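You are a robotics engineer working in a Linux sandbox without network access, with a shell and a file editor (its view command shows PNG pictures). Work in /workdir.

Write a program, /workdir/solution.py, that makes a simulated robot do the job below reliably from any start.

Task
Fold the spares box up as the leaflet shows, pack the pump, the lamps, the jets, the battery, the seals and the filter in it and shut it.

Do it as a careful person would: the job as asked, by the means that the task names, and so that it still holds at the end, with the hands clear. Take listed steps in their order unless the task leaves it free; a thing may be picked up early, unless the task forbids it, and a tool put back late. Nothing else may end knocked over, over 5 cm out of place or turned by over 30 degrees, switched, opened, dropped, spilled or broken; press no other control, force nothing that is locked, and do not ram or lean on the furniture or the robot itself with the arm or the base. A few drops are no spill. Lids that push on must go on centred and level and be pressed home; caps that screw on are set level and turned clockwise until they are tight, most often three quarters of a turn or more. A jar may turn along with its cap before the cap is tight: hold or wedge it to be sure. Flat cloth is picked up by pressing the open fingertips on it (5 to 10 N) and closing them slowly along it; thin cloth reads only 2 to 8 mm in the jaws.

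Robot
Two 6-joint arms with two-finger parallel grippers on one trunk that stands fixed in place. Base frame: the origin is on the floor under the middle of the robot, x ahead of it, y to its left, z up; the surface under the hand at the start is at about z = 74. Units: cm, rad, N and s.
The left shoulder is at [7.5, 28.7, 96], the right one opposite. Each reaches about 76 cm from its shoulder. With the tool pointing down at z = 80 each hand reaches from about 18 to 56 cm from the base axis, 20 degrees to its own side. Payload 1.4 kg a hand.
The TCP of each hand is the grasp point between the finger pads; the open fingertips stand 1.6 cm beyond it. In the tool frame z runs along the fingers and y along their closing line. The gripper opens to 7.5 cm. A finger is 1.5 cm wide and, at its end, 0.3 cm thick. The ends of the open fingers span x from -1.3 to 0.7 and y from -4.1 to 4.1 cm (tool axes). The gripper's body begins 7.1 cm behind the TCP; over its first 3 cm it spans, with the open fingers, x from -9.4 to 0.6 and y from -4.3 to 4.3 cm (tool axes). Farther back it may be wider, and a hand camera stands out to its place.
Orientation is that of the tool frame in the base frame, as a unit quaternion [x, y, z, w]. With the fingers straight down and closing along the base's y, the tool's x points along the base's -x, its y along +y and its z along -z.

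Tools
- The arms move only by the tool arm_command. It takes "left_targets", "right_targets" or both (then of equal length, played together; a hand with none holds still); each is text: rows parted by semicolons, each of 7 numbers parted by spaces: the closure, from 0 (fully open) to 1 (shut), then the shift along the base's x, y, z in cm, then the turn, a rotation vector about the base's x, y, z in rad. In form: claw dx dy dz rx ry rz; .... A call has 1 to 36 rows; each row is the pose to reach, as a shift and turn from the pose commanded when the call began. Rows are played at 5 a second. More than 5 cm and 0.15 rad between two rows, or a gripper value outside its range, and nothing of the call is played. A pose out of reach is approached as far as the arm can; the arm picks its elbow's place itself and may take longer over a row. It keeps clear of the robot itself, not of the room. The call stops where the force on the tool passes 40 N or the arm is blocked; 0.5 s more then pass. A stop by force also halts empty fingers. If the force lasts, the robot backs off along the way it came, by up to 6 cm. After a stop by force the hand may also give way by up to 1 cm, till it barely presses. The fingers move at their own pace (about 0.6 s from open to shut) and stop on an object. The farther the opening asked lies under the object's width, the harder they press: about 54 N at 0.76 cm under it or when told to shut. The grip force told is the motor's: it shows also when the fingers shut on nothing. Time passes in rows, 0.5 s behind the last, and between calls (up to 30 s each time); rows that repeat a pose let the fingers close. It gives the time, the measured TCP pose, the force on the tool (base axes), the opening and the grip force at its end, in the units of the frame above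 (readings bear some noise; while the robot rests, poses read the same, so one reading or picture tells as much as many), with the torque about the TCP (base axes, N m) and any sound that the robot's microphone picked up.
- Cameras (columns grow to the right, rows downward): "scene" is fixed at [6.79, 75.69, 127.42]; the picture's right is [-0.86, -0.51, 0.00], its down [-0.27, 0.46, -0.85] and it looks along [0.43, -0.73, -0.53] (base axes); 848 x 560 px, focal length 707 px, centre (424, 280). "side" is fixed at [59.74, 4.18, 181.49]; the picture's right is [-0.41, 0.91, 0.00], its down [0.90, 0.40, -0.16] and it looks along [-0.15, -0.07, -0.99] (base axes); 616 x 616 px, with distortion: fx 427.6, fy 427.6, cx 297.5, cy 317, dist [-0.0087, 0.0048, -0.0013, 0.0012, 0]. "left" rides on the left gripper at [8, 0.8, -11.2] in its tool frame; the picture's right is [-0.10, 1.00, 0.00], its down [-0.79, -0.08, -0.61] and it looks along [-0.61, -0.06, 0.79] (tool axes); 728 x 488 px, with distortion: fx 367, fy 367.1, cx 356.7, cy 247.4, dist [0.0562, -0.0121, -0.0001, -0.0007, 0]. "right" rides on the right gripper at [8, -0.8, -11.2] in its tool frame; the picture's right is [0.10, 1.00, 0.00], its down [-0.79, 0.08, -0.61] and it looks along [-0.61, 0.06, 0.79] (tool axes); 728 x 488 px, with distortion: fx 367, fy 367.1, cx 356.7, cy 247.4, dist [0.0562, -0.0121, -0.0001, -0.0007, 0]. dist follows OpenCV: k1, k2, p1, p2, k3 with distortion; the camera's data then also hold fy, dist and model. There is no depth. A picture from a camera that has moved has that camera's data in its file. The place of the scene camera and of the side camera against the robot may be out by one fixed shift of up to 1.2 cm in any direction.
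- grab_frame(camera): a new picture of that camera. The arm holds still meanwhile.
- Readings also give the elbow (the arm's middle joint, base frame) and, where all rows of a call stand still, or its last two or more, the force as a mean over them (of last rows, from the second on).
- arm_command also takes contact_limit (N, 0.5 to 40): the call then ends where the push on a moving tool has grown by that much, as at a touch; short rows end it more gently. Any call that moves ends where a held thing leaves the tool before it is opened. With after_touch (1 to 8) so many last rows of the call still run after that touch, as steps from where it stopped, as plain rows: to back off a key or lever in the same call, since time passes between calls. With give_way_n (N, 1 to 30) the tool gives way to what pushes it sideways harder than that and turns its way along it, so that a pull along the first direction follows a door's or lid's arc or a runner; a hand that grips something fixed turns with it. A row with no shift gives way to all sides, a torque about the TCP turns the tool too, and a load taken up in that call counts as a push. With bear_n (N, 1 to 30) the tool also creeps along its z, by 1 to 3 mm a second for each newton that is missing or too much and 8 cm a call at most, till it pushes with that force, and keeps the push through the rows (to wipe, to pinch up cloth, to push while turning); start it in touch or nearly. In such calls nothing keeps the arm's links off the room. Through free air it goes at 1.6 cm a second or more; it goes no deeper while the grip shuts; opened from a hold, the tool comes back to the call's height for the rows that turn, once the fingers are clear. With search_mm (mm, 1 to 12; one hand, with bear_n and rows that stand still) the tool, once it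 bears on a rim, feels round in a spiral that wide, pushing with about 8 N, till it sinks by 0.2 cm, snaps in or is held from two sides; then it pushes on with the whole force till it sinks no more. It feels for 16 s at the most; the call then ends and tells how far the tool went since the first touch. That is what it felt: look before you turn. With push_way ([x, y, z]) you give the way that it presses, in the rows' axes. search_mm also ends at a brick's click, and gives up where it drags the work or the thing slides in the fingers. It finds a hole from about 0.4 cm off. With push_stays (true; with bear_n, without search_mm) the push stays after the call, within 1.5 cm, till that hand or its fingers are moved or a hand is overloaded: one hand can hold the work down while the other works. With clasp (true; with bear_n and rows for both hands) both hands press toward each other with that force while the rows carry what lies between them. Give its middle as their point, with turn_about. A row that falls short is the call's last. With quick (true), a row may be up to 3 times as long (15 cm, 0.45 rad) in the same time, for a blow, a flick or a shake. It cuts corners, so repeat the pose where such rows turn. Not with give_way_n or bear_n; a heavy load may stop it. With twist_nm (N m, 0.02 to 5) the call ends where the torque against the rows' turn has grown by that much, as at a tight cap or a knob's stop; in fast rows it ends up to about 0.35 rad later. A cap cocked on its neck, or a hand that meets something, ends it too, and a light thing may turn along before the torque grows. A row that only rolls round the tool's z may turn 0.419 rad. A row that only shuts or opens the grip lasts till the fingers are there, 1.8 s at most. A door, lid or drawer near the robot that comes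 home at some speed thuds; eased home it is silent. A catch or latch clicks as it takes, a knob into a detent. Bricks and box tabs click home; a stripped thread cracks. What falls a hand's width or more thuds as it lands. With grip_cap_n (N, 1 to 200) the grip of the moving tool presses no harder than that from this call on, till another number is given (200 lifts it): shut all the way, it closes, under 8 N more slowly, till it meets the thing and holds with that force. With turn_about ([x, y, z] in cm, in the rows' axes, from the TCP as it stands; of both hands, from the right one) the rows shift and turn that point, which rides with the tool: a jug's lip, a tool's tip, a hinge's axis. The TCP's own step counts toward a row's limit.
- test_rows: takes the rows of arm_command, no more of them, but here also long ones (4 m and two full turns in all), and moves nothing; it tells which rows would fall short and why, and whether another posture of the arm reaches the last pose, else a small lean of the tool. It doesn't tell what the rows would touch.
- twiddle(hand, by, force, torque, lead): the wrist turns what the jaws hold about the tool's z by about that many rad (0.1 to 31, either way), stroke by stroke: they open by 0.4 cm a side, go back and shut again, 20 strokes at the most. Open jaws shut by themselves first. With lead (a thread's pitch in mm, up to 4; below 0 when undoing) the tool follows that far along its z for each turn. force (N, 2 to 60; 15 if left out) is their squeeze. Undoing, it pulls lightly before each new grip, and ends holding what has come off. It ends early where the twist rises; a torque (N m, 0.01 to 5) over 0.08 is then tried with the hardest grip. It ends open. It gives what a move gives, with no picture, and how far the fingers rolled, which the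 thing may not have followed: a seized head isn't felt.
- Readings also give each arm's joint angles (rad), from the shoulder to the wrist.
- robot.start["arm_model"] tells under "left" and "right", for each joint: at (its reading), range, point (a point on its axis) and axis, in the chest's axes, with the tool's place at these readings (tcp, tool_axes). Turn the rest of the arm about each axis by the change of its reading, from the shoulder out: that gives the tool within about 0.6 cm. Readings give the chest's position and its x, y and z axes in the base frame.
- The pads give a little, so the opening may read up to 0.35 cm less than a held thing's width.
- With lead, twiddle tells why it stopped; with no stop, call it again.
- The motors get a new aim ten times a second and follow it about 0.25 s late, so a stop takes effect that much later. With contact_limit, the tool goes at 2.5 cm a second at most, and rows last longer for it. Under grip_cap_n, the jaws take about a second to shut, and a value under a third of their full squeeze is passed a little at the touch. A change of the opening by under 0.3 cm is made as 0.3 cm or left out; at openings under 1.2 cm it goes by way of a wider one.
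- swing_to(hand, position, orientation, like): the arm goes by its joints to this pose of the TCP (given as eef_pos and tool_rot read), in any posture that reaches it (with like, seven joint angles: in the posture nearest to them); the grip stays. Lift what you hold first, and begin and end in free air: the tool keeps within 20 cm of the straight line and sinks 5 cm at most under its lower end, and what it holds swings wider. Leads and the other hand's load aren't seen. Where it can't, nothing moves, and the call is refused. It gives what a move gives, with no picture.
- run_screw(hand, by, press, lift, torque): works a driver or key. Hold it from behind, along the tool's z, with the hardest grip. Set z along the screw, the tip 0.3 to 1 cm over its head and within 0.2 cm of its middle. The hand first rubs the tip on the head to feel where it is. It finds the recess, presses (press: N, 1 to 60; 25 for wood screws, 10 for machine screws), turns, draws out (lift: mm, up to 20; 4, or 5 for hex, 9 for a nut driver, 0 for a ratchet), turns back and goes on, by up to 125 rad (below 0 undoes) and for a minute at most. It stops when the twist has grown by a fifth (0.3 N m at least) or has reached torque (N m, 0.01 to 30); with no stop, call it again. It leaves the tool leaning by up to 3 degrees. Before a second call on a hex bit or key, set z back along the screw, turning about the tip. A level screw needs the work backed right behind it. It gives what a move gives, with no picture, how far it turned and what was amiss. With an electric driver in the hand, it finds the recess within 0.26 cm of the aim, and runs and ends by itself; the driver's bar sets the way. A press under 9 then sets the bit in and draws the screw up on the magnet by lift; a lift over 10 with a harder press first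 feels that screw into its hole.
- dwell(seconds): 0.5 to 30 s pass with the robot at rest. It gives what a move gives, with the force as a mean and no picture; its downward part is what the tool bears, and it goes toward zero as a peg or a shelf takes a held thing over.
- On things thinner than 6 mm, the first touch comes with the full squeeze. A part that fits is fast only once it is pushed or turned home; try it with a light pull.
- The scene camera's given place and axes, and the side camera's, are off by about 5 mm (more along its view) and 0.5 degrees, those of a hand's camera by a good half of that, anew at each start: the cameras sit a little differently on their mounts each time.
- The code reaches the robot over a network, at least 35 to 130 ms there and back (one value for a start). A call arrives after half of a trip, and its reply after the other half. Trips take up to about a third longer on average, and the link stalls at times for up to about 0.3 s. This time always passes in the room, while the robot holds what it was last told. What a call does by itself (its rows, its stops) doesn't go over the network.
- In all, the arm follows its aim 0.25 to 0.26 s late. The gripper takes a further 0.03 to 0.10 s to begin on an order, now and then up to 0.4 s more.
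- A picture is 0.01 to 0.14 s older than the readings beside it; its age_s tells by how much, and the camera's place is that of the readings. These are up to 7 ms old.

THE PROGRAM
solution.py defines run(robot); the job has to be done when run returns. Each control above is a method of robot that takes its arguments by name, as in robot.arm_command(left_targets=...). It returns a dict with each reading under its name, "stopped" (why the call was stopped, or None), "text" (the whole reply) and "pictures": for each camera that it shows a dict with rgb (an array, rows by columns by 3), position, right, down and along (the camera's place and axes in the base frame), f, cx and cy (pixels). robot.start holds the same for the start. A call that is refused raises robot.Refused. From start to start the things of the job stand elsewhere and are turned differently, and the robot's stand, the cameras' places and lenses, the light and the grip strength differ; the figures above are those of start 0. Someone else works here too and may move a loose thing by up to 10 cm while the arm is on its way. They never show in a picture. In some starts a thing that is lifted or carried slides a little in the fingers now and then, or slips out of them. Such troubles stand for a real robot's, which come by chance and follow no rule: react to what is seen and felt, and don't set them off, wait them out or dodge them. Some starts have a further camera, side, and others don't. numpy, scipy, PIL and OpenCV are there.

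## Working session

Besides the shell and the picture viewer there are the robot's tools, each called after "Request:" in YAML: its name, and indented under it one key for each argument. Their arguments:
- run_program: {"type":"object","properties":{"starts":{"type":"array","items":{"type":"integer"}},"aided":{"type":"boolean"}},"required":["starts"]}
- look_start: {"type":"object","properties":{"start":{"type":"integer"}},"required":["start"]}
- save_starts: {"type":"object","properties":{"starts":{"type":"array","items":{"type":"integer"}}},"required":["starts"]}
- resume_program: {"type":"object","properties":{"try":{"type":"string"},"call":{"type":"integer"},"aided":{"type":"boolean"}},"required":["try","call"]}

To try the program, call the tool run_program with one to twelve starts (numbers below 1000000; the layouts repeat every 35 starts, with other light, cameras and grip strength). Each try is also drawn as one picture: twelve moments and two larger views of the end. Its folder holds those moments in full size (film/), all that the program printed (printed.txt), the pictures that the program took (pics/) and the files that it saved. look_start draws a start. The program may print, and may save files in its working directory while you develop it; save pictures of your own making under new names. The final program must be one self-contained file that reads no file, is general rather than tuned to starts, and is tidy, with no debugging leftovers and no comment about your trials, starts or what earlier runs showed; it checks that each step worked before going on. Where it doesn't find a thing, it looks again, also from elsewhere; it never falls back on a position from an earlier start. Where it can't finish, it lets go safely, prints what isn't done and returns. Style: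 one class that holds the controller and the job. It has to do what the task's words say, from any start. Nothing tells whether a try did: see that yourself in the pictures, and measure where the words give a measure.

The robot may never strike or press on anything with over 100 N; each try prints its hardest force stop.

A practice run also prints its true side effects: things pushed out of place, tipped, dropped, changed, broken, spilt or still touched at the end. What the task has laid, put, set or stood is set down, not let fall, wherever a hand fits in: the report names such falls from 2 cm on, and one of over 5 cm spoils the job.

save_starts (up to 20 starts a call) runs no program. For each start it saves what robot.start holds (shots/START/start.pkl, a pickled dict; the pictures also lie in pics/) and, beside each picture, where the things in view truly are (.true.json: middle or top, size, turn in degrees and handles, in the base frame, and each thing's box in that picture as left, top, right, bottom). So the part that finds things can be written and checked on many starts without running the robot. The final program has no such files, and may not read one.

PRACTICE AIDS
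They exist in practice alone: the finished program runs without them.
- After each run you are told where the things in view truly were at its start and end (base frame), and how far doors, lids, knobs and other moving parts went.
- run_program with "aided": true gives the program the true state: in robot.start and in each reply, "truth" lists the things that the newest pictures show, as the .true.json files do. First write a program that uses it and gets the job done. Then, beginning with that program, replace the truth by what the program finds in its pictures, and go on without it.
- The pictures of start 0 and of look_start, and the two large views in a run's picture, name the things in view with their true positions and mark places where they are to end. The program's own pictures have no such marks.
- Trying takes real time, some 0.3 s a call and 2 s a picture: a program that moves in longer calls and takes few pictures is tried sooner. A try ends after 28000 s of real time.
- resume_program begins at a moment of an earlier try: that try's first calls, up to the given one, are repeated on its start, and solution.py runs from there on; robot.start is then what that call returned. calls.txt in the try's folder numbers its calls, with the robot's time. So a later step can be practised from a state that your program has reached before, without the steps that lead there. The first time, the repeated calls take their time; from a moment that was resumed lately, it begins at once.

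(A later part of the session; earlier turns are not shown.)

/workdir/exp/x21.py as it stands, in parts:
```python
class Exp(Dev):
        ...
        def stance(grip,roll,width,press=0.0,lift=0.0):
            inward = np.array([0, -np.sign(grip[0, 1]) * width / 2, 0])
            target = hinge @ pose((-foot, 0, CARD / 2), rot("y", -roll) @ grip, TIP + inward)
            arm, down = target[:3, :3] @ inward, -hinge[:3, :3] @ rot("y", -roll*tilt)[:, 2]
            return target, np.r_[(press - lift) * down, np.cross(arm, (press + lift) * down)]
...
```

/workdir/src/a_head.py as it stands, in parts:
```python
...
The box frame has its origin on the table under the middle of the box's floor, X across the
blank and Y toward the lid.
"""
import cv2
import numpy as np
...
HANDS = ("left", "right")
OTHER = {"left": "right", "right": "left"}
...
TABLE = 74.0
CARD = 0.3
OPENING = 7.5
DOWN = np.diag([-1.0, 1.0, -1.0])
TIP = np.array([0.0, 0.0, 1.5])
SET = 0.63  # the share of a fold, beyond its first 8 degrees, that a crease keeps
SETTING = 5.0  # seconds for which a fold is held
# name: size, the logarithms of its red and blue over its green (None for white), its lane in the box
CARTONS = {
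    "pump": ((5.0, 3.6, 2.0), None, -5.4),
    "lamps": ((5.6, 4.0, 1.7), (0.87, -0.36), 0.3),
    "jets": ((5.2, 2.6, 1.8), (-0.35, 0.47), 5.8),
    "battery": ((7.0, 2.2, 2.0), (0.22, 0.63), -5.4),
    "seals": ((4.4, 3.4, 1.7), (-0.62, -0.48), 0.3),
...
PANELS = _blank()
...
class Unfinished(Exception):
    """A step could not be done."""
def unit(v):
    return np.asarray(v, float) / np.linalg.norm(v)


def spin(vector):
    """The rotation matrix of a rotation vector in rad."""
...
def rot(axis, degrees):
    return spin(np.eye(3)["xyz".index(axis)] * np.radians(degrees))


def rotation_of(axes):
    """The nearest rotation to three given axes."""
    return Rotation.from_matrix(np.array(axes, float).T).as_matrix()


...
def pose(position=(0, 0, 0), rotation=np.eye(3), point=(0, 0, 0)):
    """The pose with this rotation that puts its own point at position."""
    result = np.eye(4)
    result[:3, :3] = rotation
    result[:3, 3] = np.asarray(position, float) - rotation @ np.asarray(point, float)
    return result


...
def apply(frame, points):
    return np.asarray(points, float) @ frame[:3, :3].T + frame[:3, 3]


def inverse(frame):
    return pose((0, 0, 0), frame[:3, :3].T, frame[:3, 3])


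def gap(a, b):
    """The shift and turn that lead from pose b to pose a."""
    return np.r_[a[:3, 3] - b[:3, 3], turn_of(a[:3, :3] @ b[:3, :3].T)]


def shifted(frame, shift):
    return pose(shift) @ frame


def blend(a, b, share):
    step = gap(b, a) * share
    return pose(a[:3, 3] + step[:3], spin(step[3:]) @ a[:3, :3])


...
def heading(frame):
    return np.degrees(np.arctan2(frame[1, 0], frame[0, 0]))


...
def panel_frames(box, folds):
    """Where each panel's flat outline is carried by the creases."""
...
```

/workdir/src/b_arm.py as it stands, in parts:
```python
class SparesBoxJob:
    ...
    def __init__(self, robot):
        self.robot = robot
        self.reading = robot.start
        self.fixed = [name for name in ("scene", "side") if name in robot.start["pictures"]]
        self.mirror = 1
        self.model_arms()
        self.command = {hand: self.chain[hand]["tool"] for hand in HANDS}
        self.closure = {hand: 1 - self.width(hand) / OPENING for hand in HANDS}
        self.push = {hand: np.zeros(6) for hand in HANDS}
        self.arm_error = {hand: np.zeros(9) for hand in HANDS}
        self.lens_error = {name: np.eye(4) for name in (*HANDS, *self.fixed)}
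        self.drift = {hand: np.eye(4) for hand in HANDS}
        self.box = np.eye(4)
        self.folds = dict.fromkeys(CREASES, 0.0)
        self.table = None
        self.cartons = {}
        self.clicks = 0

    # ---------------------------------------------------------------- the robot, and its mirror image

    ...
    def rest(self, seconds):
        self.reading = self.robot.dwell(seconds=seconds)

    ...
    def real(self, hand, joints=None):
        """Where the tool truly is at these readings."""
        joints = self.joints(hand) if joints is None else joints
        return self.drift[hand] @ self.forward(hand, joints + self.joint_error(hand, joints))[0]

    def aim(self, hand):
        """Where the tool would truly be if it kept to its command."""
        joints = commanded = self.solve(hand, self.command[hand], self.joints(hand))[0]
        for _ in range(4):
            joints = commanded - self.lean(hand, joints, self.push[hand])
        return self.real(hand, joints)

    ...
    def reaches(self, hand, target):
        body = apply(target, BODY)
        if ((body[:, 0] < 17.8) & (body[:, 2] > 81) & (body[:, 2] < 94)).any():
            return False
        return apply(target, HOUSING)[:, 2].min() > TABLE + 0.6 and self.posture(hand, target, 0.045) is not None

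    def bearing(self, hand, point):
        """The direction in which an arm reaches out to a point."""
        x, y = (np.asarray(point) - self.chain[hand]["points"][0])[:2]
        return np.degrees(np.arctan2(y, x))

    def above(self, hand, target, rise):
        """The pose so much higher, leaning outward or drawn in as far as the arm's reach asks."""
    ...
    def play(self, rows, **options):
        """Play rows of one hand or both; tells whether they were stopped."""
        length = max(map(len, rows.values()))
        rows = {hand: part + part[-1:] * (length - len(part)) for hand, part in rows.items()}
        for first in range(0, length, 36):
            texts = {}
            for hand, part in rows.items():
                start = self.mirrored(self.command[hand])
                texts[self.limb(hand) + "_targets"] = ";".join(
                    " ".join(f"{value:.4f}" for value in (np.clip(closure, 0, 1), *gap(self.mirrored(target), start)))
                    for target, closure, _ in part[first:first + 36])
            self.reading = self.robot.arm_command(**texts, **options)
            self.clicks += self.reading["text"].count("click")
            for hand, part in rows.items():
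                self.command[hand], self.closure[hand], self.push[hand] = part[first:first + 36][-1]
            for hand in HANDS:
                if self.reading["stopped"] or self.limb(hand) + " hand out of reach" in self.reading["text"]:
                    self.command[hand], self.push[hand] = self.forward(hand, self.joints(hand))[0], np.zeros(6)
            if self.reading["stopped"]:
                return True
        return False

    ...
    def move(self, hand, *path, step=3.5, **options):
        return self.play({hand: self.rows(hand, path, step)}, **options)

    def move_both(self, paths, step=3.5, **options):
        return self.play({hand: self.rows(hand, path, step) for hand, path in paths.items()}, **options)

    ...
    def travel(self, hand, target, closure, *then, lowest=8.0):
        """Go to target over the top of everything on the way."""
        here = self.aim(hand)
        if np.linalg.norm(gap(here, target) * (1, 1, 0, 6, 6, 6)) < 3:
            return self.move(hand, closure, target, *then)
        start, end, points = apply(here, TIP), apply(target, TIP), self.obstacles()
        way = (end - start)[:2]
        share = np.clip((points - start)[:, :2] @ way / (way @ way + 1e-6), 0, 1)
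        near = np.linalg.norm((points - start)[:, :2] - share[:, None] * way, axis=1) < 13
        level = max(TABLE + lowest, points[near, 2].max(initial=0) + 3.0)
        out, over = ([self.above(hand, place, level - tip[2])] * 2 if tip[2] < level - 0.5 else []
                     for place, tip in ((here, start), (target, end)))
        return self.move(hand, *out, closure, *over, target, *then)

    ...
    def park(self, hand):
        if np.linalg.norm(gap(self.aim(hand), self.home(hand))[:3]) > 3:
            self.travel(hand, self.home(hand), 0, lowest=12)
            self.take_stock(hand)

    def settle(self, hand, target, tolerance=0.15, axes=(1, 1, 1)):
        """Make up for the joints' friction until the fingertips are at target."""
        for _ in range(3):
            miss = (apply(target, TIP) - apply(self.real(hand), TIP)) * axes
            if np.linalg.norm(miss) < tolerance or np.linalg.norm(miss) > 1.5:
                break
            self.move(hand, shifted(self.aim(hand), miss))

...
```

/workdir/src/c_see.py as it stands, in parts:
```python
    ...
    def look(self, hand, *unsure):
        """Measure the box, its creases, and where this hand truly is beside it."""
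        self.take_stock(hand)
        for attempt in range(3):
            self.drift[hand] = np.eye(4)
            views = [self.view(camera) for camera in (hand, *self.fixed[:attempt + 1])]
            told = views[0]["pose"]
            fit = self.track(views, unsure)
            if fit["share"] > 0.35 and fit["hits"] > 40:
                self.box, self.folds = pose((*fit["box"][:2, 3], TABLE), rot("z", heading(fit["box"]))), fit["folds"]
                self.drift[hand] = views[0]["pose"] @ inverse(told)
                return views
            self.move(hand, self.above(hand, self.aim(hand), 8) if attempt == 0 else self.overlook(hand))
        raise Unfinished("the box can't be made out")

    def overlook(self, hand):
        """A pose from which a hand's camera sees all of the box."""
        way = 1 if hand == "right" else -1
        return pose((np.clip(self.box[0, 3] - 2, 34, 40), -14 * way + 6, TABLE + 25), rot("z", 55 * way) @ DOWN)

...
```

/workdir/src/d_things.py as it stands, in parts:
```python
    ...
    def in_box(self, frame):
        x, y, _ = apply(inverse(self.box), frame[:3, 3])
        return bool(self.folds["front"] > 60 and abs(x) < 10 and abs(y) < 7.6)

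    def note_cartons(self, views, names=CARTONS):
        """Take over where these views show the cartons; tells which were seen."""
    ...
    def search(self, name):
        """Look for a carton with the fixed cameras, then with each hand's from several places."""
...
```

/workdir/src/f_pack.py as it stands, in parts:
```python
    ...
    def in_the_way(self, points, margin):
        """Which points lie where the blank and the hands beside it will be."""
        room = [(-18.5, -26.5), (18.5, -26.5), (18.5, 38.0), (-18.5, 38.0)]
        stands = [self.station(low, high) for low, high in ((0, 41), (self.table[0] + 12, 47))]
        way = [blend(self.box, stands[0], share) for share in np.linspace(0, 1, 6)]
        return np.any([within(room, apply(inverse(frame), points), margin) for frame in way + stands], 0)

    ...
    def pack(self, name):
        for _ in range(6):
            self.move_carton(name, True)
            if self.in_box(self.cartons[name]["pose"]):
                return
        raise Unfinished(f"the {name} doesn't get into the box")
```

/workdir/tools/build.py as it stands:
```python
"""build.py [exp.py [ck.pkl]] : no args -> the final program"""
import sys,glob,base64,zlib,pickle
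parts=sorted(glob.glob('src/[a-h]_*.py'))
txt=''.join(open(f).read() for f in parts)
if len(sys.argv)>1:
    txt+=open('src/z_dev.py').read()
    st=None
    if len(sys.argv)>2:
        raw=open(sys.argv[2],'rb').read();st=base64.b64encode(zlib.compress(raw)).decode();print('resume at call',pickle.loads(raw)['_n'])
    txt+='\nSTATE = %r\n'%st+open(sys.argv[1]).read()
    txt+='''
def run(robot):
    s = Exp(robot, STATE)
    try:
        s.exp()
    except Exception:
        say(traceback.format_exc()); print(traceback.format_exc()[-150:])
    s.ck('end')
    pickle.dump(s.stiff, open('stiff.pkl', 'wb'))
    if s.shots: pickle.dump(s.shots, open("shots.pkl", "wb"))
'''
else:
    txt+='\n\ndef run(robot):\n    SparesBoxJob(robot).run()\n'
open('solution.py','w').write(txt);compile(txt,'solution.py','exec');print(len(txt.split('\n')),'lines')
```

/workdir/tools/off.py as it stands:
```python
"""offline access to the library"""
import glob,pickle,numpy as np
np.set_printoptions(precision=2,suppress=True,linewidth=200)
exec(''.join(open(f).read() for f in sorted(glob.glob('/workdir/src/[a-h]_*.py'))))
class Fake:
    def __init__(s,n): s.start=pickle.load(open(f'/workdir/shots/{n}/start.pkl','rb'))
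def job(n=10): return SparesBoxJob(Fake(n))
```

```bash
cd /workdir && mkdir -p old/ctx8 && cp src/*.py old/ctx8/ && cat > src/e_fold.py <<'EOF'

    # ---------------------------------------------------------------- placing and holding the box

    def hinge(self, name, along, **folds):
        """A crease's frame: x leads out over the flat panel, y along the crease, z off the parent."""
        parent, point, axis, _ = PANELS[name]
        axis, up = np.array([*axis, 0.0]), np.array([0, 0, 1.0])
        origin = np.array([*point, CARD / 2]) + along * abs(axis)
        return panel_frames(self.box, {**self.folds, **folds})[parent] @ pose(origin, np.c_[np.cross(up, axis), -axis, up])

    def edge(self, name, hinge, along):
        """Where a flap's free edge is in a crease's frame."""
        _, point, axis, outline = PANELS[name]
        outward = np.array([-axis[1], axis[0]])
        length = ((np.array(outline) - point) @ outward).max()
        place = (*(point + length * outward + along * np.abs(axis)), CARD / 2)
        return apply(inverse(hinge) @ panel_frames(self.box, self.folds)[name], place)

    def station(self, work):
        """Where the box is to stand for a piece of work: within reach, and with the place of work on the table."""
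        inset, nearest, farthest = STATIONS[work]
        return pose((np.clip(self.table[0] + inset, nearest, farthest), 0, TABLE), rot("z", -5))

    def bring(self, work):
        for _ in range(6):
            goal = self.station(work)
            if (abs(gap(self.box, goal)[[0, 1, 5]]) < (1.8, 3.0, 0.11)).all():
                return
            if self.folds["front"] > 80:
                self.carry(["front"], 0, goal)
            elif max(self.folds["side", 1], self.folds["side", -1]) > 65:
                self.carry([("side", side) for side in (-1, 1) if self.folds["side", side] > 65], -2, goal)
            else:
                self.slide(goal)
        raise Unfinished("the box doesn't get to where it can be worked on")

    def end_grips(self, hand, boxes):
        """Poses, for each pose of the blank, in which shut fingertips stand on the table at one of its ends."""
        def grip(box, x, lean):
            return box @ pose((x, y, 0), rot("y", -lean) @ DOWN, TIP + (0.6, 0, 0.1))

        y, limit = (33.5, 7) if hand == "left" else (-19.45, 3)
        for x in np.array([0, -0.5, 0.5, -1, 1]) * limit:
            leans = [next((lean for lean in (10, 20, 30, 39, 46) if self.reaches(hand, grip(box, x, lean))
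                           and self.reaches(hand, shifted(grip(box, x, lean), box[:3, 1] * np.sign(y) * 2))), None)
                     for box in (boxes[0], boxes[-1])]
            if all(leans) and apply(boxes[0], (x, y, 0))[0] > self.table[0] + 2.5:
                return [grip(box, x, lean) for box, lean in zip(boxes, np.linspace(*leans, len(boxes)))]
        raise Unfinished(f"the {hand} hand can't reach the end of the blank")

    def slide(self, goal):
        """Clasp the flat blank by its two ends and slide it to goal."""
        for _ in range(4):
            first = self.box
            for hand, way in (("left", 1), ("right", -1)):
                self.travel(hand, self.above(hand, shifted(self.end_grips(hand, [self.box])[0], way * 1.5 * self.box[:3, 1]), 5), 0.97)
            self.look("right")
            if np.linalg.norm(gap(self.box, first) * (1, 1, 1, 0, 0, 30)) < 2:
                break
        count = 8 + int(np.linalg.norm(gap(goal, self.box) * (1, 1, 1, 0, 0, 30)))
        boxes = [blend(self.box, goal, share) for share in np.linspace(0, 1, count)]
        down, along, away = {}, {}, {}
        for hand, way in (("left", 1), ("right", -1)):
            grips = self.end_grips(hand, boxes)
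            outside = shifted(grips[0], way * 1.5 * self.box[:3, 1])
            drag = unit(gap(grips[-1], grips[0])[:3] + 1e-6)
            down[hand] = [self.above(hand, outside, 1.5), shifted(outside, (0, 0, -0.3))]
            along[hand] = [(shifted(grip, (0, 0, -0.3)), (0, 0, -1.5) - way * 2.5 * box[:3, 1] + 1.5 * drag * (0 < k < count - 1))
                           for k, (grip, box) in enumerate(zip(grips, boxes))]
            clear = shifted(grips[-1], way * 1.0 * goal[:3, 1])
            away[hand] = [clear, self.above(hand, clear, 8)]
        self.move_both(down, step=1.5)
        self.move_both({hand: path[:1] * 3 for hand, path in along.items()}, step=1.0)
        self.move_both({hand: path[1:] for hand, path in along.items()})
        self.move_both(away, step=2)
        self.box = goal
        self.park("left")
        self.travel("right", self.overlook("right", 12), 0)
        self.look("right")

    def gripping(self, hinge, grip, angle, reach):
        """The pose of a hand that pinches a flap from its free edge, the fingertips so far from the crease."""
        return hinge @ pose((0, 0, 0), rot("y", 90 - angle)) @ pose((0, 0, reach), grip, TIP)

    def wall_grip(self, names, along, moves):
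        """A pose from which the right hand can pinch one of these standing walls and follow the box's moves."""
        for lean in LEANS:
            for name in names:
                for flip in (1, -1):
                    hinge = self.hinge(name, along) @ pose((-0.35 * (name == "front"), 0, 0))
                    grip = self.gripping(hinge, across(flip, lean), 90, 2.3)
                    if all(self.reaches("right", move @ grip) for move in moves):
                        return grip
        raise Unfinished("the right hand can't reach a wall")

    def pinch(self, hand, grip):
        """Come down astride a wall and shut the fingers on it; tells whether they hold it."""
        self.travel(hand, self.above(hand, grip, 4.5), 0.25, grip)
        self.move(hand, 1, grip_cap_n=200)
        return 0.08 < self.width(hand) < 1.4

    def release(self, hand, grip):
        self.move(hand, grip, 0.35, grip, grip, grip, self.above(hand, grip, 7))

    def carry(self, names, along, goal):
        """Slide the box to goal by one of its walls."""
        def plan():
            return self.wall_grip(names, along, [blend(self.box, goal, share) @ inverse(self.box) for share in (0, 0.5, 1)]),

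        grip, = self.prepare("right", None, plan)
        if self.pinch("right", grip):
            grip, self.box = goal @ inverse(self.box) @ grip, goal
            self.move("right", grip, step=2)
            self.settle("right", grip, 0.5, (1, 1, 0))
        self.release("right", self.aim("right"))
        self.look("right")

    def prepare(self, hand, work, plan, hold=None):
        """Have the box at its station, held if need be, and a hand over the first pose of a plan made on a fresh look."""
        for attempt in range(6):
            if work:
                self.bring(work)
            if hold:
                hold()
            else:
                self.park(OTHER[hand])
            result = plan()
            over = self.above(hand, result[0], 7)
            if self.watcher == hand and np.linalg.norm(gap(self.aim(hand), over) * np.repeat((1, 10 * (attempt < 2)), 3)) < 6.5:
                return result
            self.travel(hand, over, min(self.closure[hand], 0.3))
            self.look(hand)
        raise Unfinished("the box doesn't stay in its place")

    def pin(self, hand, spot, force):
        """Pin the box to the table with shut fingers; spot is their pose and force their push, in the box frame."""
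        for _ in range(4):
            miss = abs(apply(inverse(self.box) @ self.real(hand), TIP) - apply(spot, TIP))
            if (miss < (2, 1.2, 0.8)).all() and self.push[hand].any():
                return
            if (miss > (2, 0.5, 0.6)).any():
                self.travel(hand, self.above(hand, self.box @ spot, 4), 0.97)
                self.look(hand)
                self.travel(hand, self.above(hand, self.box @ spot, 1.2), 0.97)
                self.settle(hand, self.above(hand, self.box @ spot, 1.2))
            self.move(hand, self.box @ shifted(spot, (0, 0, -0.3)), (self.box @ spot, self.box[:3, :3] @ force), step=1.2)
        raise Unfinished("the box can't be held")

    def hold_flat(self, x, y, force):
        """Hold the blank down with the left hand at a place that lies on the table."""
        place = (max(x, self.table[0] + 4 - self.box[0, 3]), y, CARD)
        turn = self.bearing("left", apply(self.box, place)) - heading(self.box)
        self.pin("left", pose(place, rot("z", turn) @ rot("y", -25) @ DOWN, TIP + (0.6, 0, 0.1)), (0, 0, -force))

    def hold_wall(self, force=14):
        """Hold the box down by its front wall with the right hand, which leans out of the way."""
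        self.pin("right", pose((0, -7.7, 5.62), rot("x", 45) @ DOWN, TIP + (0, -0.3, 0.1)), (0, 2, -force))

    # ---------------------------------------------------------------- the sides, the wings and the ears

    def straddle(self, hinge, grip, foot, roll, width, press=0.0, lift=0.0):
        """The pose and push of a hand whose inner fingertip stands on a flap's parent, foot from the crease."""
        inward = np.array([0, -np.sign(grip[0, 1]) * width / 2, 0])
        target = hinge @ pose((-foot, 0, CARD / 2), rot("y", -roll) @ grip, TIP + inward)
        arm, down = target[:3, :3] @ inward, -hinge[:3, 2]
        return target, np.r_[(press - lift) * down, np.cross(arm, (press + lift) * down)]

    def best_straddle(self, hand, hinge, foot, width, first, last):
        """The first pose and the grip with which a hand rolls farthest from first toward last, and how far."""
        def fits(grip, roll):
            return self.reaches(hand, self.straddle(hinge, grip, foot, roll, width)[0])

        best = (-np.inf, None, None)
        for lean in LEANS:
            for grip in (across(1, lean), across(-1, lean)):
                if last - 0.6 * lean > best[0] and fits(grip, first):
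                    rolls = np.arange(last, max(first, best[0] + 0.6 * lean), -2)
                    roll = next((roll for roll in rolls if fits(grip, roll) and fits(grip, (first + roll) / 2)), None)
                    best = best if roll is None else (roll - 0.6 * lean, grip, roll)
        if best[1] is None:
            raise Unfinished(f"the {hand} hand can't reach the crease")
        return self.straddle(hinge, best[1], foot, first, width)[0], *best[1:]

    def land(self, hand, stance, width, height):
        """Set the fingertips down on the work from a little above it."""
        self.travel(hand, shifted(stance[0], (0, 0, height)), 1 - width / OPENING)
        self.settle(hand, shifted(stance[0], (0, 0, height)), axes=(1, 1, 0))
        aimed = shifted(stance[0], (apply(self.aim(hand), TIP) - apply(stance[0], TIP)) * (1, 1, 0))
        self.move(hand, shifted(aimed, (0, 0, -0.5)), (aimed, stance[1]), step=1.2)

    def pry(self, hand, name, along, work):
        """Raise a low flap: squeeze it between its crease and its free edge, and roll the hand."""
        def plan():
            hinge = self.hinge(name, along)
            edge = self.edge(name, hinge, along)
            return *self.best_straddle(hand, hinge, 0, edge[0] - 0.25, -3.3, 46), hinge, edge

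        def at(*stance):
            return self.straddle(hinge, grip, 0, *stance)

        _, grip, roll, hinge, edge = self.prepare(hand, work, plan)
        wide = edge[0] + 0.9
        self.land(hand, at(-3.3, wide, 18, -6), wide, 2 + edge[2])
        self.move(hand, 1, at(-3.3, edge[0] - 0.25, 18, -6), step=1, grip_cap_n=14)
        self.rest(0.6)
        span = self.width(hand)
        if span > edge[0] - 1.2 and not self.move(hand, at(0, span, 22), at(5, span, 25, 3), at(roll, span, 23, 3), step=1):
            self.rest(2.5)
        self.move(hand, 1 - wide / OPENING, at(roll / 2, wide, 6), at(0, wide)[0], self.above(hand, at(0, wide)[0], 7))
        self.folds[name] += 18
        self.look(hand, name)

    def crease(self, hand, name, along, work, top):
        """Fold a half raised flap over to top: the inner fingertip stands on the parent while the fingers close."""
        def plan():
            hinge = self.hinge(name, along)
            edge = self.edge(name, hinge, along)
            foot = min(5.2, 6.9 - edge[0])
            return *self.best_straddle(hand, hinge, foot, 5, 0, 38), hinge, edge, foot

        def at(*stance):
            return self.straddle(hinge, grip, foot, *stance)

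        _, grip, roll, hinge, edge, foot = self.prepare(hand, work, plan)
        span = foot + max(edge[0], 0.3)
        wide, last = min(OPENING, span + 1.2), foot * np.sin(np.radians(top)) / np.sin(np.radians(top - roll))
        self.land(hand, at(0, wide, 12), wide, 1.5 + edge[2])
        path = [1 - span / OPENING, at(0, span, 16)]
        for share in np.linspace(0, 1, 11)[1:]:
            width = span + share * (last - span)
            path += [1 - width / OPENING, at(roll * share ** 0.7, width, 16 - 3 * share, -6 * share)]
        self.move(hand, *path, step=1.0, grip_cap_n=200)
        self.rest(SETTING)
        wide = foot + 1.2
        self.move(hand, 1 - wide / OPENING, at(roll / 2, wide, 6), at(0, wide)[0], self.above(hand, at(0, wide)[0], 8))
        self.folds[name] = min(88, self.folds[name] + 30)
        self.look(hand, name)

    def raise_flap(self, name):
        """Work a side or a wing until it stands upright by itself."""
        hand, along, top = ("right", -4, 158) if name[0] == "side" else ("left", 22.5, 160)
        work, wanted = ("far " if name[1] > 0 else "near ") + name[0], 86
        for _ in range(9):
            before = self.folds[name]
            if before < 33:
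                self.pry(hand, name, along, work)
            else:
                self.crease(hand, name, along, work, top)
            if before > 55 and self.folds[name] >= wanted:
                return
            wanted -= 2 * (before > 55)
        raise Unfinished(f"a {name[0]} doesn't stay up")

    def ear_grip(self, name, flip, angle):
        """The pose of a hand that pinches an ear from above."""
        end, side = (-1 if name[0] == "front ear" else 1), name[1]
        swing = pose((side * 10.15, end * 7.83, 0), rot("z", end * side * angle))
        return self.box @ swing @ pose((0, end * (4.5 if flip * end < 0 else 3.8), 3.2), rot("z", 90 * flip) @ DOWN, TIP)

    def ear_swing(self, hand, name):
        """The pose astride an ear, and the grip and the angles with which the wrist swings it farthest."""
        swings = []
        for flip in (1, -1):
            for first in self.folds[name] + np.array([0, 15, 30]):
                angles = np.linspace(first, 153, 13)
                count = next((k for k, angle in enumerate(angles) if not self.reaches(hand, self.ear_grip(name, flip, angle))), 13)
                if count > 1:
                    swings.append((angles[count - 1] - 0.1 * first, flip, list(angles[:count])))
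        if not swings:
            raise Unfinished(f"the {hand} hand can't reach a {name[0]}")
        _, flip, angles = max(swings)
        first = self.ear_grip(name, flip, angles[0])
        middle = apply(panel_frames(self.box, self.folds)[name], np.array(PANELS[name][3] + [(0, 0)])[2].tolist() + [CARD / 2])
        return shifted(first, (middle - apply(first, TIP)) * (1, 1, 0)), flip, angles

    def fold_ear(self, name):
        """Pinch an ear, swing it far into the box and let it spring back square."""
        hand, work, hold = "left", "back ear", self.hold_wall
        if name[0] == "front ear":
            hand, work, hold = "right", "far side" if name[1] > 0 else "near side", lambda: self.hold_flat(0, 18, 12)
        for _ in range(4):
            astride, flip, angles = self.prepare(hand, work, lambda: self.ear_swing(hand, name), hold)
            arc = [self.ear_grip(name, flip, angle) for angle in angles]
            self.travel(hand, self.above(hand, astride, 4), 0.3, astride)
            self.move(hand, 1, arc[0], 1, grip_cap_n=200)
            if 0.08 < self.width(hand) < 0.7:
                self.move(hand, *arc[1:])
                self.rest(SETTING)
                self.folds[name] = SET * (angles[-1] - 12)
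                arc = [self.ear_grip(name, flip, angle) for angle in np.linspace(max(angles[0], self.folds[name]), angles[-1], 5)]
                self.move(hand, *arc[-2::-1], 0.5, arc[0], arc[0], self.above(hand, arc[0], 7))
            else:
                self.release(hand, arc[0])
            self.look(hand, name)
            if self.folds[name] > 76:
                return
        raise Unfinished(f"a {name[0]} doesn't stay in")

    # ---------------------------------------------------------------- the front wall

    def tilt(self, top):
        """Pitch the box by a side, so that the table bends the flat front wall up."""
        def plan():
            crease = self.hinge("front", 0)
            swings = [crease @ pose((0, 0, 0), rot("y", angle)) @ inverse(crease) for angle in np.linspace(0, top, 5)]
            return self.wall_grip([("side", -1), ("side", 1)], -4, swings), swings

        grip, swings = self.prepare("right", "front", plan)
        if self.pinch("right", grip):
            self.move("right", *[(swing @ grip, (0, 0, -2)) for swing in swings[1:]], step=2)
            self.rest(SETTING)
            self.move("right", *[swing @ grip for swing in swings[-2::-1]], step=2)
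            self.folds["front"] = SET * (top - 10)
        self.release("right", grip)
        self.look("right", "front")

    def rolling(self, front, bend, width, force):
        """The pose and push of the right hand while its inner fingertip bears on the inner wall's outer face."""
        frame = panel_frames(self.box, {**self.folds, "front": front, "top": bend, "inner": bend})["inner"]
        turn = self.box[:3, :3] @ rot("x", np.interp(front + 2 * bend, (30, 90), (40, 22))) @ DOWN
        inward = np.array([0, width / 2 + 0.15, 0])
        push = force * spin(np.radians(np.interp(front + 2 * bend, (20, 70), (-35, 0))) * self.box[:3, 0]) @ frame[:3, 2]
        return pose(apply(frame, (0, -17.85, -0.15)), turn, TIP + inward), np.r_[push, np.cross(turn @ inward, push)]

    def front_entry(self):
        """Where the right hand's fingers start toward the front wall, and where they meet it."""
        front, bend = self.folds["front"], (self.folds["top"] + self.folds["inner"]) / 2
        touch = self.rolling(front, bend, 0.1, 0)[0]
        if front + 2 * bend > 90:
            return shifted(touch, -2 * panel_frames(self.box, self.folds)["inner"][:3, 2]), touch, front, bend
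        edge = self.edge("inner", self.hinge("front", 0), 0)
        touch = pose(apply(self.hinge("front", 0), (edge[0] - 0.3, 0, max(0.5, edge[2] - 2.0))), touch[:3, :3], TIP)
        return shifted(touch, -2 * self.box[:3, 1]), touch, front, bend

    def roll_front(self):
        """Lift the front wall, roll its top and the inner wall over the ears, and squeeze the two walls together."""
        def astride(width, y, z, roll, force=0):
            return 1 - width / OPENING, (self.box @ pose((0, y, z), rot("x", roll) @ DOWN, TIP + (0, width / 2, 0)), (0, 0, -force))

        outside, touch, front, bend = self.prepare("right", "front", self.front_entry, lambda: self.hold_flat(-3, 5, 18))
        self.travel("right", self.above("right", outside, 3), 0.98, outside, touch)
        high, bent = max(front, 75), max(bend, 25)
        for share in np.linspace(0, 1, 7)[1:]:
            self.move("right", self.rolling(front + share * (high - front), bend + share * (bent - bend), 0.1, 2.5), step=1.5, grip_cap_n=200)
        path = []
        for share in np.linspace(0, 1, 5)[1:]:
            path += [1 - 6.5 * share / OPENING, self.rolling(high + (90 - high) * share, bent + 5 * share, 6.5 * share, 3)]
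        self.move("right", *path, step=1.5)
        for bend in (40, 48, 56):
            self.move("right", self.rolling(90, max(bend, bent + 5), 6.5, 4), step=1.5)
        for stage in ((5.3, -3.7, 4.8, 15, 9), (5.0, -3.8, 3.8, 8, 11), (4.5, -4.1, 2.8, 3, 11), (4.0, -4.5, 1.8, 0, 9),
                      (3.9, -4.6, 1.0, 0, 5), (3.9, -4.6, 1.0, 0)):
            self.move("right", *astride(*stage), step=1.5)
        for width in (3, 2.2, 1.6, 1.0, 0.3, 0.3):
            self.move("right", *astride(width, -8.3 + width / 2 + max(width, 1) / 2, 1.0, 0), step=1.5)
        self.release("right", self.aim("right"))
        self.folds.update(front=80, top=75, inner=85)
        self.look("right", "front")

    def fold_front(self):
        def closed():
            return self.folds["front"] > 82 and self.folds["top"] + self.folds["inner"] > 160

        for attempt in range(7):
            clicks = self.clicks
            if self.folds["front"] + self.folds["top"] / 2 < 10:
                self.tilt(36 + 4 * min(attempt, 2))
                continue
            self.roll_front()
            if closed():
                self.folds.update(front=90, top=85, inner=95)
                self.hold_wall(18 if self.clicks < clicks + 2 else 14)
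                if self.clicks < clicks + 2:
                    self.move("right", (self.aim("right"), (0, 0, -26)))
                    self.move("right", self.aim("right"), self.above("right", self.aim("right"), 7))
                    self.look("right", "front")
                if closed():
                    return
        raise Unfinished("the inner wall's tabs don't catch")

    # ---------------------------------------------------------------- the lid

    def lift_lid(self):
        """Pinch the lid's flap, fold it, and lift the lid by it so far that the back wall stays off the table."""
        def lifting(grip, back, flap, force=0):
            hinge = self.hinge("flap", 0, back=back, lid=0)
            return self.gripping(hinge, grip, flap, 0.5), force * hinge[:3, 2]

        def plan():
            grips = [across(flip, lean) for lean in LEANS[:4] for flip in (1, -1)]
            counts = [next((k for k, stage in enumerate(stages) if not self.reaches("left", lifting(grip, *stage)[0])), len(stages))
                      for grip in grips]
            if max(counts) < 6:
                raise Unfinished("the left hand can't lift the lid")
            grip = grips[np.argmax(counts)]
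            return lifting(grip, self.folds["back"], 90)[0], grip, stages[1:max(counts)]

        def at(*stance):
            return self.straddle(hinge, grip, 0, *stance)

        stages = [(0, 106, 0), (0, 100, 0), (10, 92, 0.5), (20, 85, 1), (30, 77, 1.2), (40, 70, 1.3), (50, 65, 1.4), (60, 62, 1.5), (70, 62, 1.5)]
        _, grip, stages = self.prepare("left", "lid", plan, self.hold_wall)
        hinge = self.hinge("flap", 0, back=0, lid=0)
        edge = self.edge("flap", self.hinge("flap", 0), 0)
        wide = edge[0] + 1.1
        self.land("left", at(0, wide, 14, -4), wide, 2 + edge[2] + self.hinge("flap", 0)[2, 3] - TABLE)
        path = [entry for width in np.linspace(wide, 0.3, 7)[1:] for entry in (1 - width / OPENING, at(0, width, 14, -4))]
        self.move("left", *path, 1, at(0, 0.3, 8), step=1, grip_cap_n=30)
        self.rest(0.6)
        if 0.08 < self.width("left") < 0.7:
            self.move("left", at(16, 0.3, 6), step=1.5)
            self.rest(SETTING)
            self.move("left", *[lifting(grip, *stage) for stage in stages], step=2.5)
            self.rest(3)
            self.move("left", *[lifting(grip, *stage) for stage in stages[-2:3:-1]], lifting(grip, 28, 62)[0], step=2.5)
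            self.folds.update(back=23, lid=0, flap=59)
        there = self.aim("left")
        self.move("left", 0.5, there, there, there @ pose((0, 0, -6)), step=2.5)
        self.look("left", "back", "flap")

    def fold_flap(self):
        """Give the lid's flap a fold that leaves it springy: it holds the lid by pressing on the inner wall."""
        for _ in range(8):
            if self.folds["flap"] < 28:
                self.pry("left", "flap", 0, "lid")
            else:
                self.lift_lid()
                if self.folds["flap"] > 45 and self.folds["back"] + self.folds["lid"] > 13:
                    return
        raise Unfinished("the lid's flap doesn't stay up")

    def nudging(self, back, lid, reach, width, normal=0.0, along=0.0, centre=None, slack=0.0):
        """The closure, pose and push of the left hand on the lid's outside, its upper fingertip reach from the hinge."""
        frame, total = panel_frames(self.box, {**self.folds, "back": back, "lid": lid})["lid"], back + lid
        place = apply(frame, (0, 28.85, 0)) - (15.4 - reach) * self.box[:3, :3] @ rot("x", max(57, total))[:, 1]
        place -= 7.6 * np.radians(slack) * frame[:3, 2]
        corner = (0, -width / 2 - np.interp(total, (120, 135), (0.3, 0.15)), 0.1)
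        target = pose(place, self.box[:3, :3] @ rot("x", -min(45, 180 - total + slack)) @ DOWN, TIP + corner)
        force = normal * frame[:3, 2] + along * frame[:3, 1]
        arm = (place if centre is None else apply(frame, (0, 13.46 + centre, 0))) - apply(target, TIP)
        return 1 - width / OPENING, (target, np.r_[force, np.cross(arm, force)])

    def push_back_up(self):
        """Get the left hand behind the lid and push until the back wall stands; gives the way back."""
        def plan():
            touch = self.nudging(self.folds["back"], self.folds["lid"], 12.8, 0.2)[1][0]
            outside = shifted(touch, self.box[:3, :3] @ (0, 4.5, -0.5))
            return shifted(outside, (0, 0, 3)), outside, touch

        _, outside, touch = self.prepare("left", "lid", plan, self.hold_wall)
        stages = [(32, 5, 12.8, 0.2, 1.5), (45, 8, 12.8, 2, 1.5), (60, 8, 12.8, 4, 1.6), (75, 8, 11.5, 6, 1.8, -1), (88, 8, 9, 7.3, 2, -1)]
        stages = [(back, max(lid, self.folds["lid"]), *rest) for back, lid, *rest in stages if back > min(self.folds["back"] + 3, 80)]
        self.move("left", 0.97, self.above("left", outside, 5), outside, grip_cap_n=200)
        self.move("left", touch, step=1.5)
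        self.move("left", *[entry for stage in stages for entry in self.nudging(*stage)], step=2.5)

    def raise_back(self):
        for _ in range(3):
            self.push_back_up()
            lid = self.folds["lid"]
            self.move("left", *self.nudging(90, max(lid, 11), 9, 7.3, 2.5))
            self.rest(SETTING)
            closure, (last, _) = self.nudging(48, lid, 12.8, 0.2)
            away = shifted(last, self.box[:3, :3] @ (0, 3.5, -0.5))
            self.move("left", *self.nudging(75, lid, 11.5, 5), *self.nudging(60, lid, 12.8, 2), closure, last, away,
                      self.above("left", away, 9), step=2.5)
            self.folds["back"] = 50
            self.look("left", "back")
            if self.folds["back"] > 35:
                return
        raise Unfinished("the back wall doesn't stay up")

    def tucking(self, back, lid, flap, normal=0.0, off=0.0):
        """The pose and push of the right hand's shut fingers on the flap's outside, near its free edge."""
        frame = panel_frames(self.box, {**self.folds, "back": back, "lid": lid, "flap": flap})["flap"]
        corner = (0, np.interp(back + lid + flap, (215, 240), (-0.2, 0.4)), 0.1)
        target = pose(apply(frame, (0, 32.26, -off)), self.box[:3, :3] @ rot("x", 42) @ DOWN, TIP + corner)
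        return target, normal * frame[:3, 2] + 0.6 * np.sign(normal) * frame[:3, 1]

    def lower_lid(self):
        """Bring the lid down with the left hand while the right guides the flap in behind the inner wall."""
        def aside(target, *shift):
            return shifted(target, self.box[:3, :3] @ shift)

        self.push_back_up()
        stages = [(lid, 9, 7.3, normal) for lid, normal in ((20, 2.5), (32, 2.7), (45, 3)) if lid > self.folds["lid"]]
        self.move("left", *[entry for stage in stages for entry in self.nudging(90, *stage)],
                  *self.nudging(90, max(52, self.folds["lid"] + 3), 9, 7.3, 10, -3, 2.2), step=1.3)
        self.move("right", self.aim("right"), aside(self.aim("right"), 0, -5, 2), step=2)
        self.move("left", *self.nudging(90, 64, 9, 7.3, 12, -3, 2), step=1)
        self.move("left", *self.nudging(90, 64, 9, 7.3, 7, -1, 2), step=1)
        self.folds.update(back=90, lid=63)
        self.look("right")
        angles = [self.folds[name] for name in ("back", "lid", "flap")]
        near = self.tucking(*angles, off=2)[0]
        self.move("right", aside(near, 0, -3, 0), near, step=2)
        self.settle("right", near)
        self.move("right", self.tucking(*angles)[0], step=1)
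        for lid, flap, normal in ((64, 72, 5), (65, 88, 5), (67, 106, 6), (72, 106, 7), (77, 104, 8), (80, 100, 8)):
            push = 0.086 * (flap - 59)
            self.move_both({"left": self.nudging(90, lid, 9, 7.3, normal, 0.3 * push, 1.5, 3),
                            "right": [self.tucking(90, lid, flap, push)]}, step=1)
        off = aside(self.aim("right"), 0, -1.2, 0.6)
        self.move_both({"left": self.nudging(90, 82, 9, 7.3, 10, 0, 4), "right": [off, aside(off, 0, -4, 4)]}, step=1)
        self.move("left", *self.nudging(90, 90, 9, 7.3, 16, 0, 8), step=1)
        self.rest(SETTING)
        shut = self.nudging(90, 90, 9, 7.3)[1][0]
        self.move("left", shut, shifted(shut, (0, 0, 4)), self.above("left", aside(shut, 0, 5, 0), 16), step=2)
        self.folds.update(back=85, lid=88, flap=80)

    def shut_lid(self):
        for _ in range(4):
            self.lower_lid()
            self.park("right")
            self.look("left", "back")
            if self.folds["back"] > 78 and self.folds["back"] + self.folds["lid"] > 170:
                return
            self.look("left", "flap")
        raise Unfinished("the lid doesn't stay shut")
EOF
cat > src/g_job.py <<'EOF'

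    # ---------------------------------------------------------------- the job

    def steps(self):
        """The job in the leaflet's order; the sides are named as the leaflet names them."""
        yield "finding the blank and the cartons", self.survey
        yield "making room on the table", self.clear_table
        sides = ((self.mirror, "right"), (-self.mirror, "left"))
        for side, word in sides:
            yield f"the {word} side", partial(self.raise_flap, ("side", side))
            yield f"the {word} front ear", partial(self.fold_ear, ("front ear", side))
        yield "the front wall with its top and the inner wall", self.fold_front
        for side, word in sides:
            yield f"the {word} back ear", partial(self.fold_ear, ("back ear", side))
        for side, word in sides:
            yield f"the {word} wing", partial(self.raise_flap, ("wing", side))
        yield "the lid's flap", self.fold_flap
        yield "the back wall", self.raise_back
        for name in CARTONS:
            yield f"packing the {name}", partial(self.pack, name)
        yield "seeing that all is packed", self.check_packing
        yield "shutting the lid", self.shut_lid

    def withdraw(self):
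        """Let go of the work and take both hands clear of it."""
        for hand in HANDS:
            try:
                if apply(self.aim(hand), TIP)[2] < TABLE + 8 and self.closure[hand] > 0.99:
                    self.release(hand, self.aim(hand))
                self.park(hand)
            except (Unfinished, self.robot.Refused) as trouble:
                print(f"The {hand} hand stays where it is: {trouble}")

    def run(self):
        steps = self.steps()
        for title, step in steps:
            try:
                step()
            except (Unfinished, self.robot.Refused) as trouble:
                print(f"Stopped: {trouble}. Not done: {'; '.join([title] + [title for title, _ in steps])}.")
                break
        else:
            print("The box is folded, packed and shut.")
        self.withdraw()
EOF
python3 - <<'EOF'
import re
p='/workdir/src/a_head.py';t=open(p).read()
t=t.replace('''blank and Y toward the lid.
"""
import cv2''','''blank and Y toward the lid. Where the lid lies to the robot's right, the program works in the
mirror image of the room, so "left" always names the hand on the lid's side.
"""
from functools import partial

import cv2''')
t=t.replace('''# name: size, the logarithms''','''LEANS = (0, 12, 24, 35, 43)
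# work: how far the middle of the box should stand from the table's front edge, and its least and greatest x
STATIONS = {
    "far side": (3, 39.0, 40.0),
    "near side": (13, 39.5, 47.0),
    "front": (8, 39.0, 46.0),
    "back ear": (8, 38.0, 41.5),
    "far wing": (6, 39.0, 41.0),
    "near wing": (10.5, 39.5, 45.0),
    "lid": (8, 39.0, 42.0),
}
# name: size, the logarithms''')
t=t.replace('''def rotation_of(axes):''','''def across(flip, lean):
    """The tool's axes in a crease's frame: the fingers close across the crease and lean along it."""
    return rot("z", 90 * flip) @ rot("y", -lean) @ DOWN


def rotation_of(axes):''')
t=t.replace("        self.clicks = 0\n","        self.clicks = 0\n        self.watcher = None\n")
open(p,'w').write(t)
p='/workdir/src/b_arm.py';t=open(p).read()
t=t.replace('''            self.clicks += self.reading["text"].count("click")
''','''            self.clicks += self.reading["text"].count("click")
            self.watcher = None
''')
t=t.replace('''        return self.move(hand, *out, closure, *over, target, *then)''','''        return self.move(hand, *[here] * self.push[hand].any(), *out, closure, *over, target, *then)''')
open(p,'w').write(t)
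p='/workdir/src/c_see.py';t=open(p).read()
t=t.replace('''                self.drift[hand] = views[0]["pose"] @ inverse(told)
''','''                self.drift[hand], self.watcher = views[0]["pose"] @ inverse(told), hand
''')
t=t.replace('''    def overlook(self, hand):
        """A pose from which a hand's camera sees all of the box."""''','''    def overlook(self, hand, height=25):
        """A pose from which a hand's camera sees the box."""''').replace("-14 * way + 6, TABLE + 25)","-14 * way + 6, TABLE + height)")
open(p,'w').write(t)
p='/workdir/src/f_pack.py';t=open(p).read()
t=t.replace('''        stands = [self.station(low, high) for low, high in ((0, 41), (self.table[0] + 12, 47))]''','''        stands = [self.station(work) for work in ("far side", "near side")][::self.mirror]''')
t+='''
    def check_packing(self):
        """Look into the box and pack again what isn't seen there."""
        for _ in range(4):
            self.park("left")
            self.travel("right", self.box @ pose((3, -1, 13), DOWN), 0)
            seen = self.note_cartons(self.look("right")[:1])
            missing = [name for name in CARTONS if name not in seen or not self.in_box(self.cartons[name]["pose"])]
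            for name in missing:
                self.search(name)
            missing = [name for name in missing if not self.in_box(self.cartons[name]["pose"])]
            if not missing:
                return
            for name in missing:
                self.pack(name)
        raise Unfinished("the cartons don't stay in the box")
'''
open(p,'w').write(t)
EOF
python3 tools/build.py
```

```text
1811 lines
```

```bash
cd /workdir && ls runs/074*/pics | head -8; cat runs/074*/pics/$(ls runs/074*/pics | grep json | head -1); echo; head -5 runs/074*/calls.txt; tail -3 runs/074*/calls.txt; cat runs/074*/printed.txt; cat tools/draw.py tools/crops.py; df -h /workdir | tail -1; du -sh runs
```

```text
546_right.json
546_right.png
553_right.json
553_right.png
555_scene.json
555_scene.png
556_right.json
556_right.png
{"position": [29.48, -18.24, 90.35], "right": [-0.0079, 0.6952, 0.7188], "down": [0.7569, -0.4656, 0.4586], "along": [0.6535, 0.5477, -0.5225], "f": 367.0, "cx": 356.7, "cy": 247.4, "fy": 367.1, "dist": [0.0562, -0.0121, -0.0001, -0.0007, 0], "model": "radial", "age_s": 0.043}
1 3.0 s arm_command
2 6.2 s arm_command
3 6.2 s grab_frame
4 8.1 s arm_command
5 8.2 s grab_frame
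514 891.8 s dwell
515 891.9 s grab_frame
516 892.0 s grab_frame
from off import *
def overlay(s,v,box,folds):
    im=v['rgb'][...,::-1].astype(np.uint8).copy()
    im[v['clear']<0.5]=im[v['clear']<0.5]//2+np.array([60,0,0],np.uint8)
    e=s.outline(v,box,folds)
    if len(e['pixels']):
        st,_=s.edge_strength(v,e,2);st=st.max(1)
        for p,f,k in zip(e['pixels'],e['free'],st):
            cv2.circle(im,(int(round(p[0])),int(round(p[1]))),2 if v['camera'] in HANDS else 1,((0,255,0) if k>0.2 else (0,0,255)) if f else ((255,255,0) if k>0.13 else (255,0,255)),-1)
    return im
"""crops.py run cam x0 y0 x1 y1 cols zoom [first last]"""
import sys,glob
from PIL import Image,ImageDraw
R=sorted(glob.glob('/workdir/runs/%s*'%sys.argv[1]))[-1];box=tuple(map(int,sys.argv[3:7]));cols=int(sys.argv[7]);z=float(sys.argv[8])
F=sorted(glob.glob(R+'/pics/*_%s.png'%sys.argv[2]))
if len(sys.argv)>9:F=F[int(sys.argv[9]):int(sys.argv[10])]
w,h=int((box[2]-box[0])*z),int((box[3]-box[1])*z)
M=Image.new('RGB',(w*cols,h*((len(F)+cols-1)//cols)))
for i,f in enumerate(F):
    im=Image.open(f).convert('RGB').crop(box).resize((w,h),Image.LANCZOS);ImageDraw.Draw(im).text((3,3),f.split('/')[-1],fill='yellow');M.paste(im,(i%cols*w,i//cols*h))
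M.save('/workdir/tmp/m.png');print(len(F))
/dev/vda        252G  2.8G   79G   4% /
1.1G	runs
```

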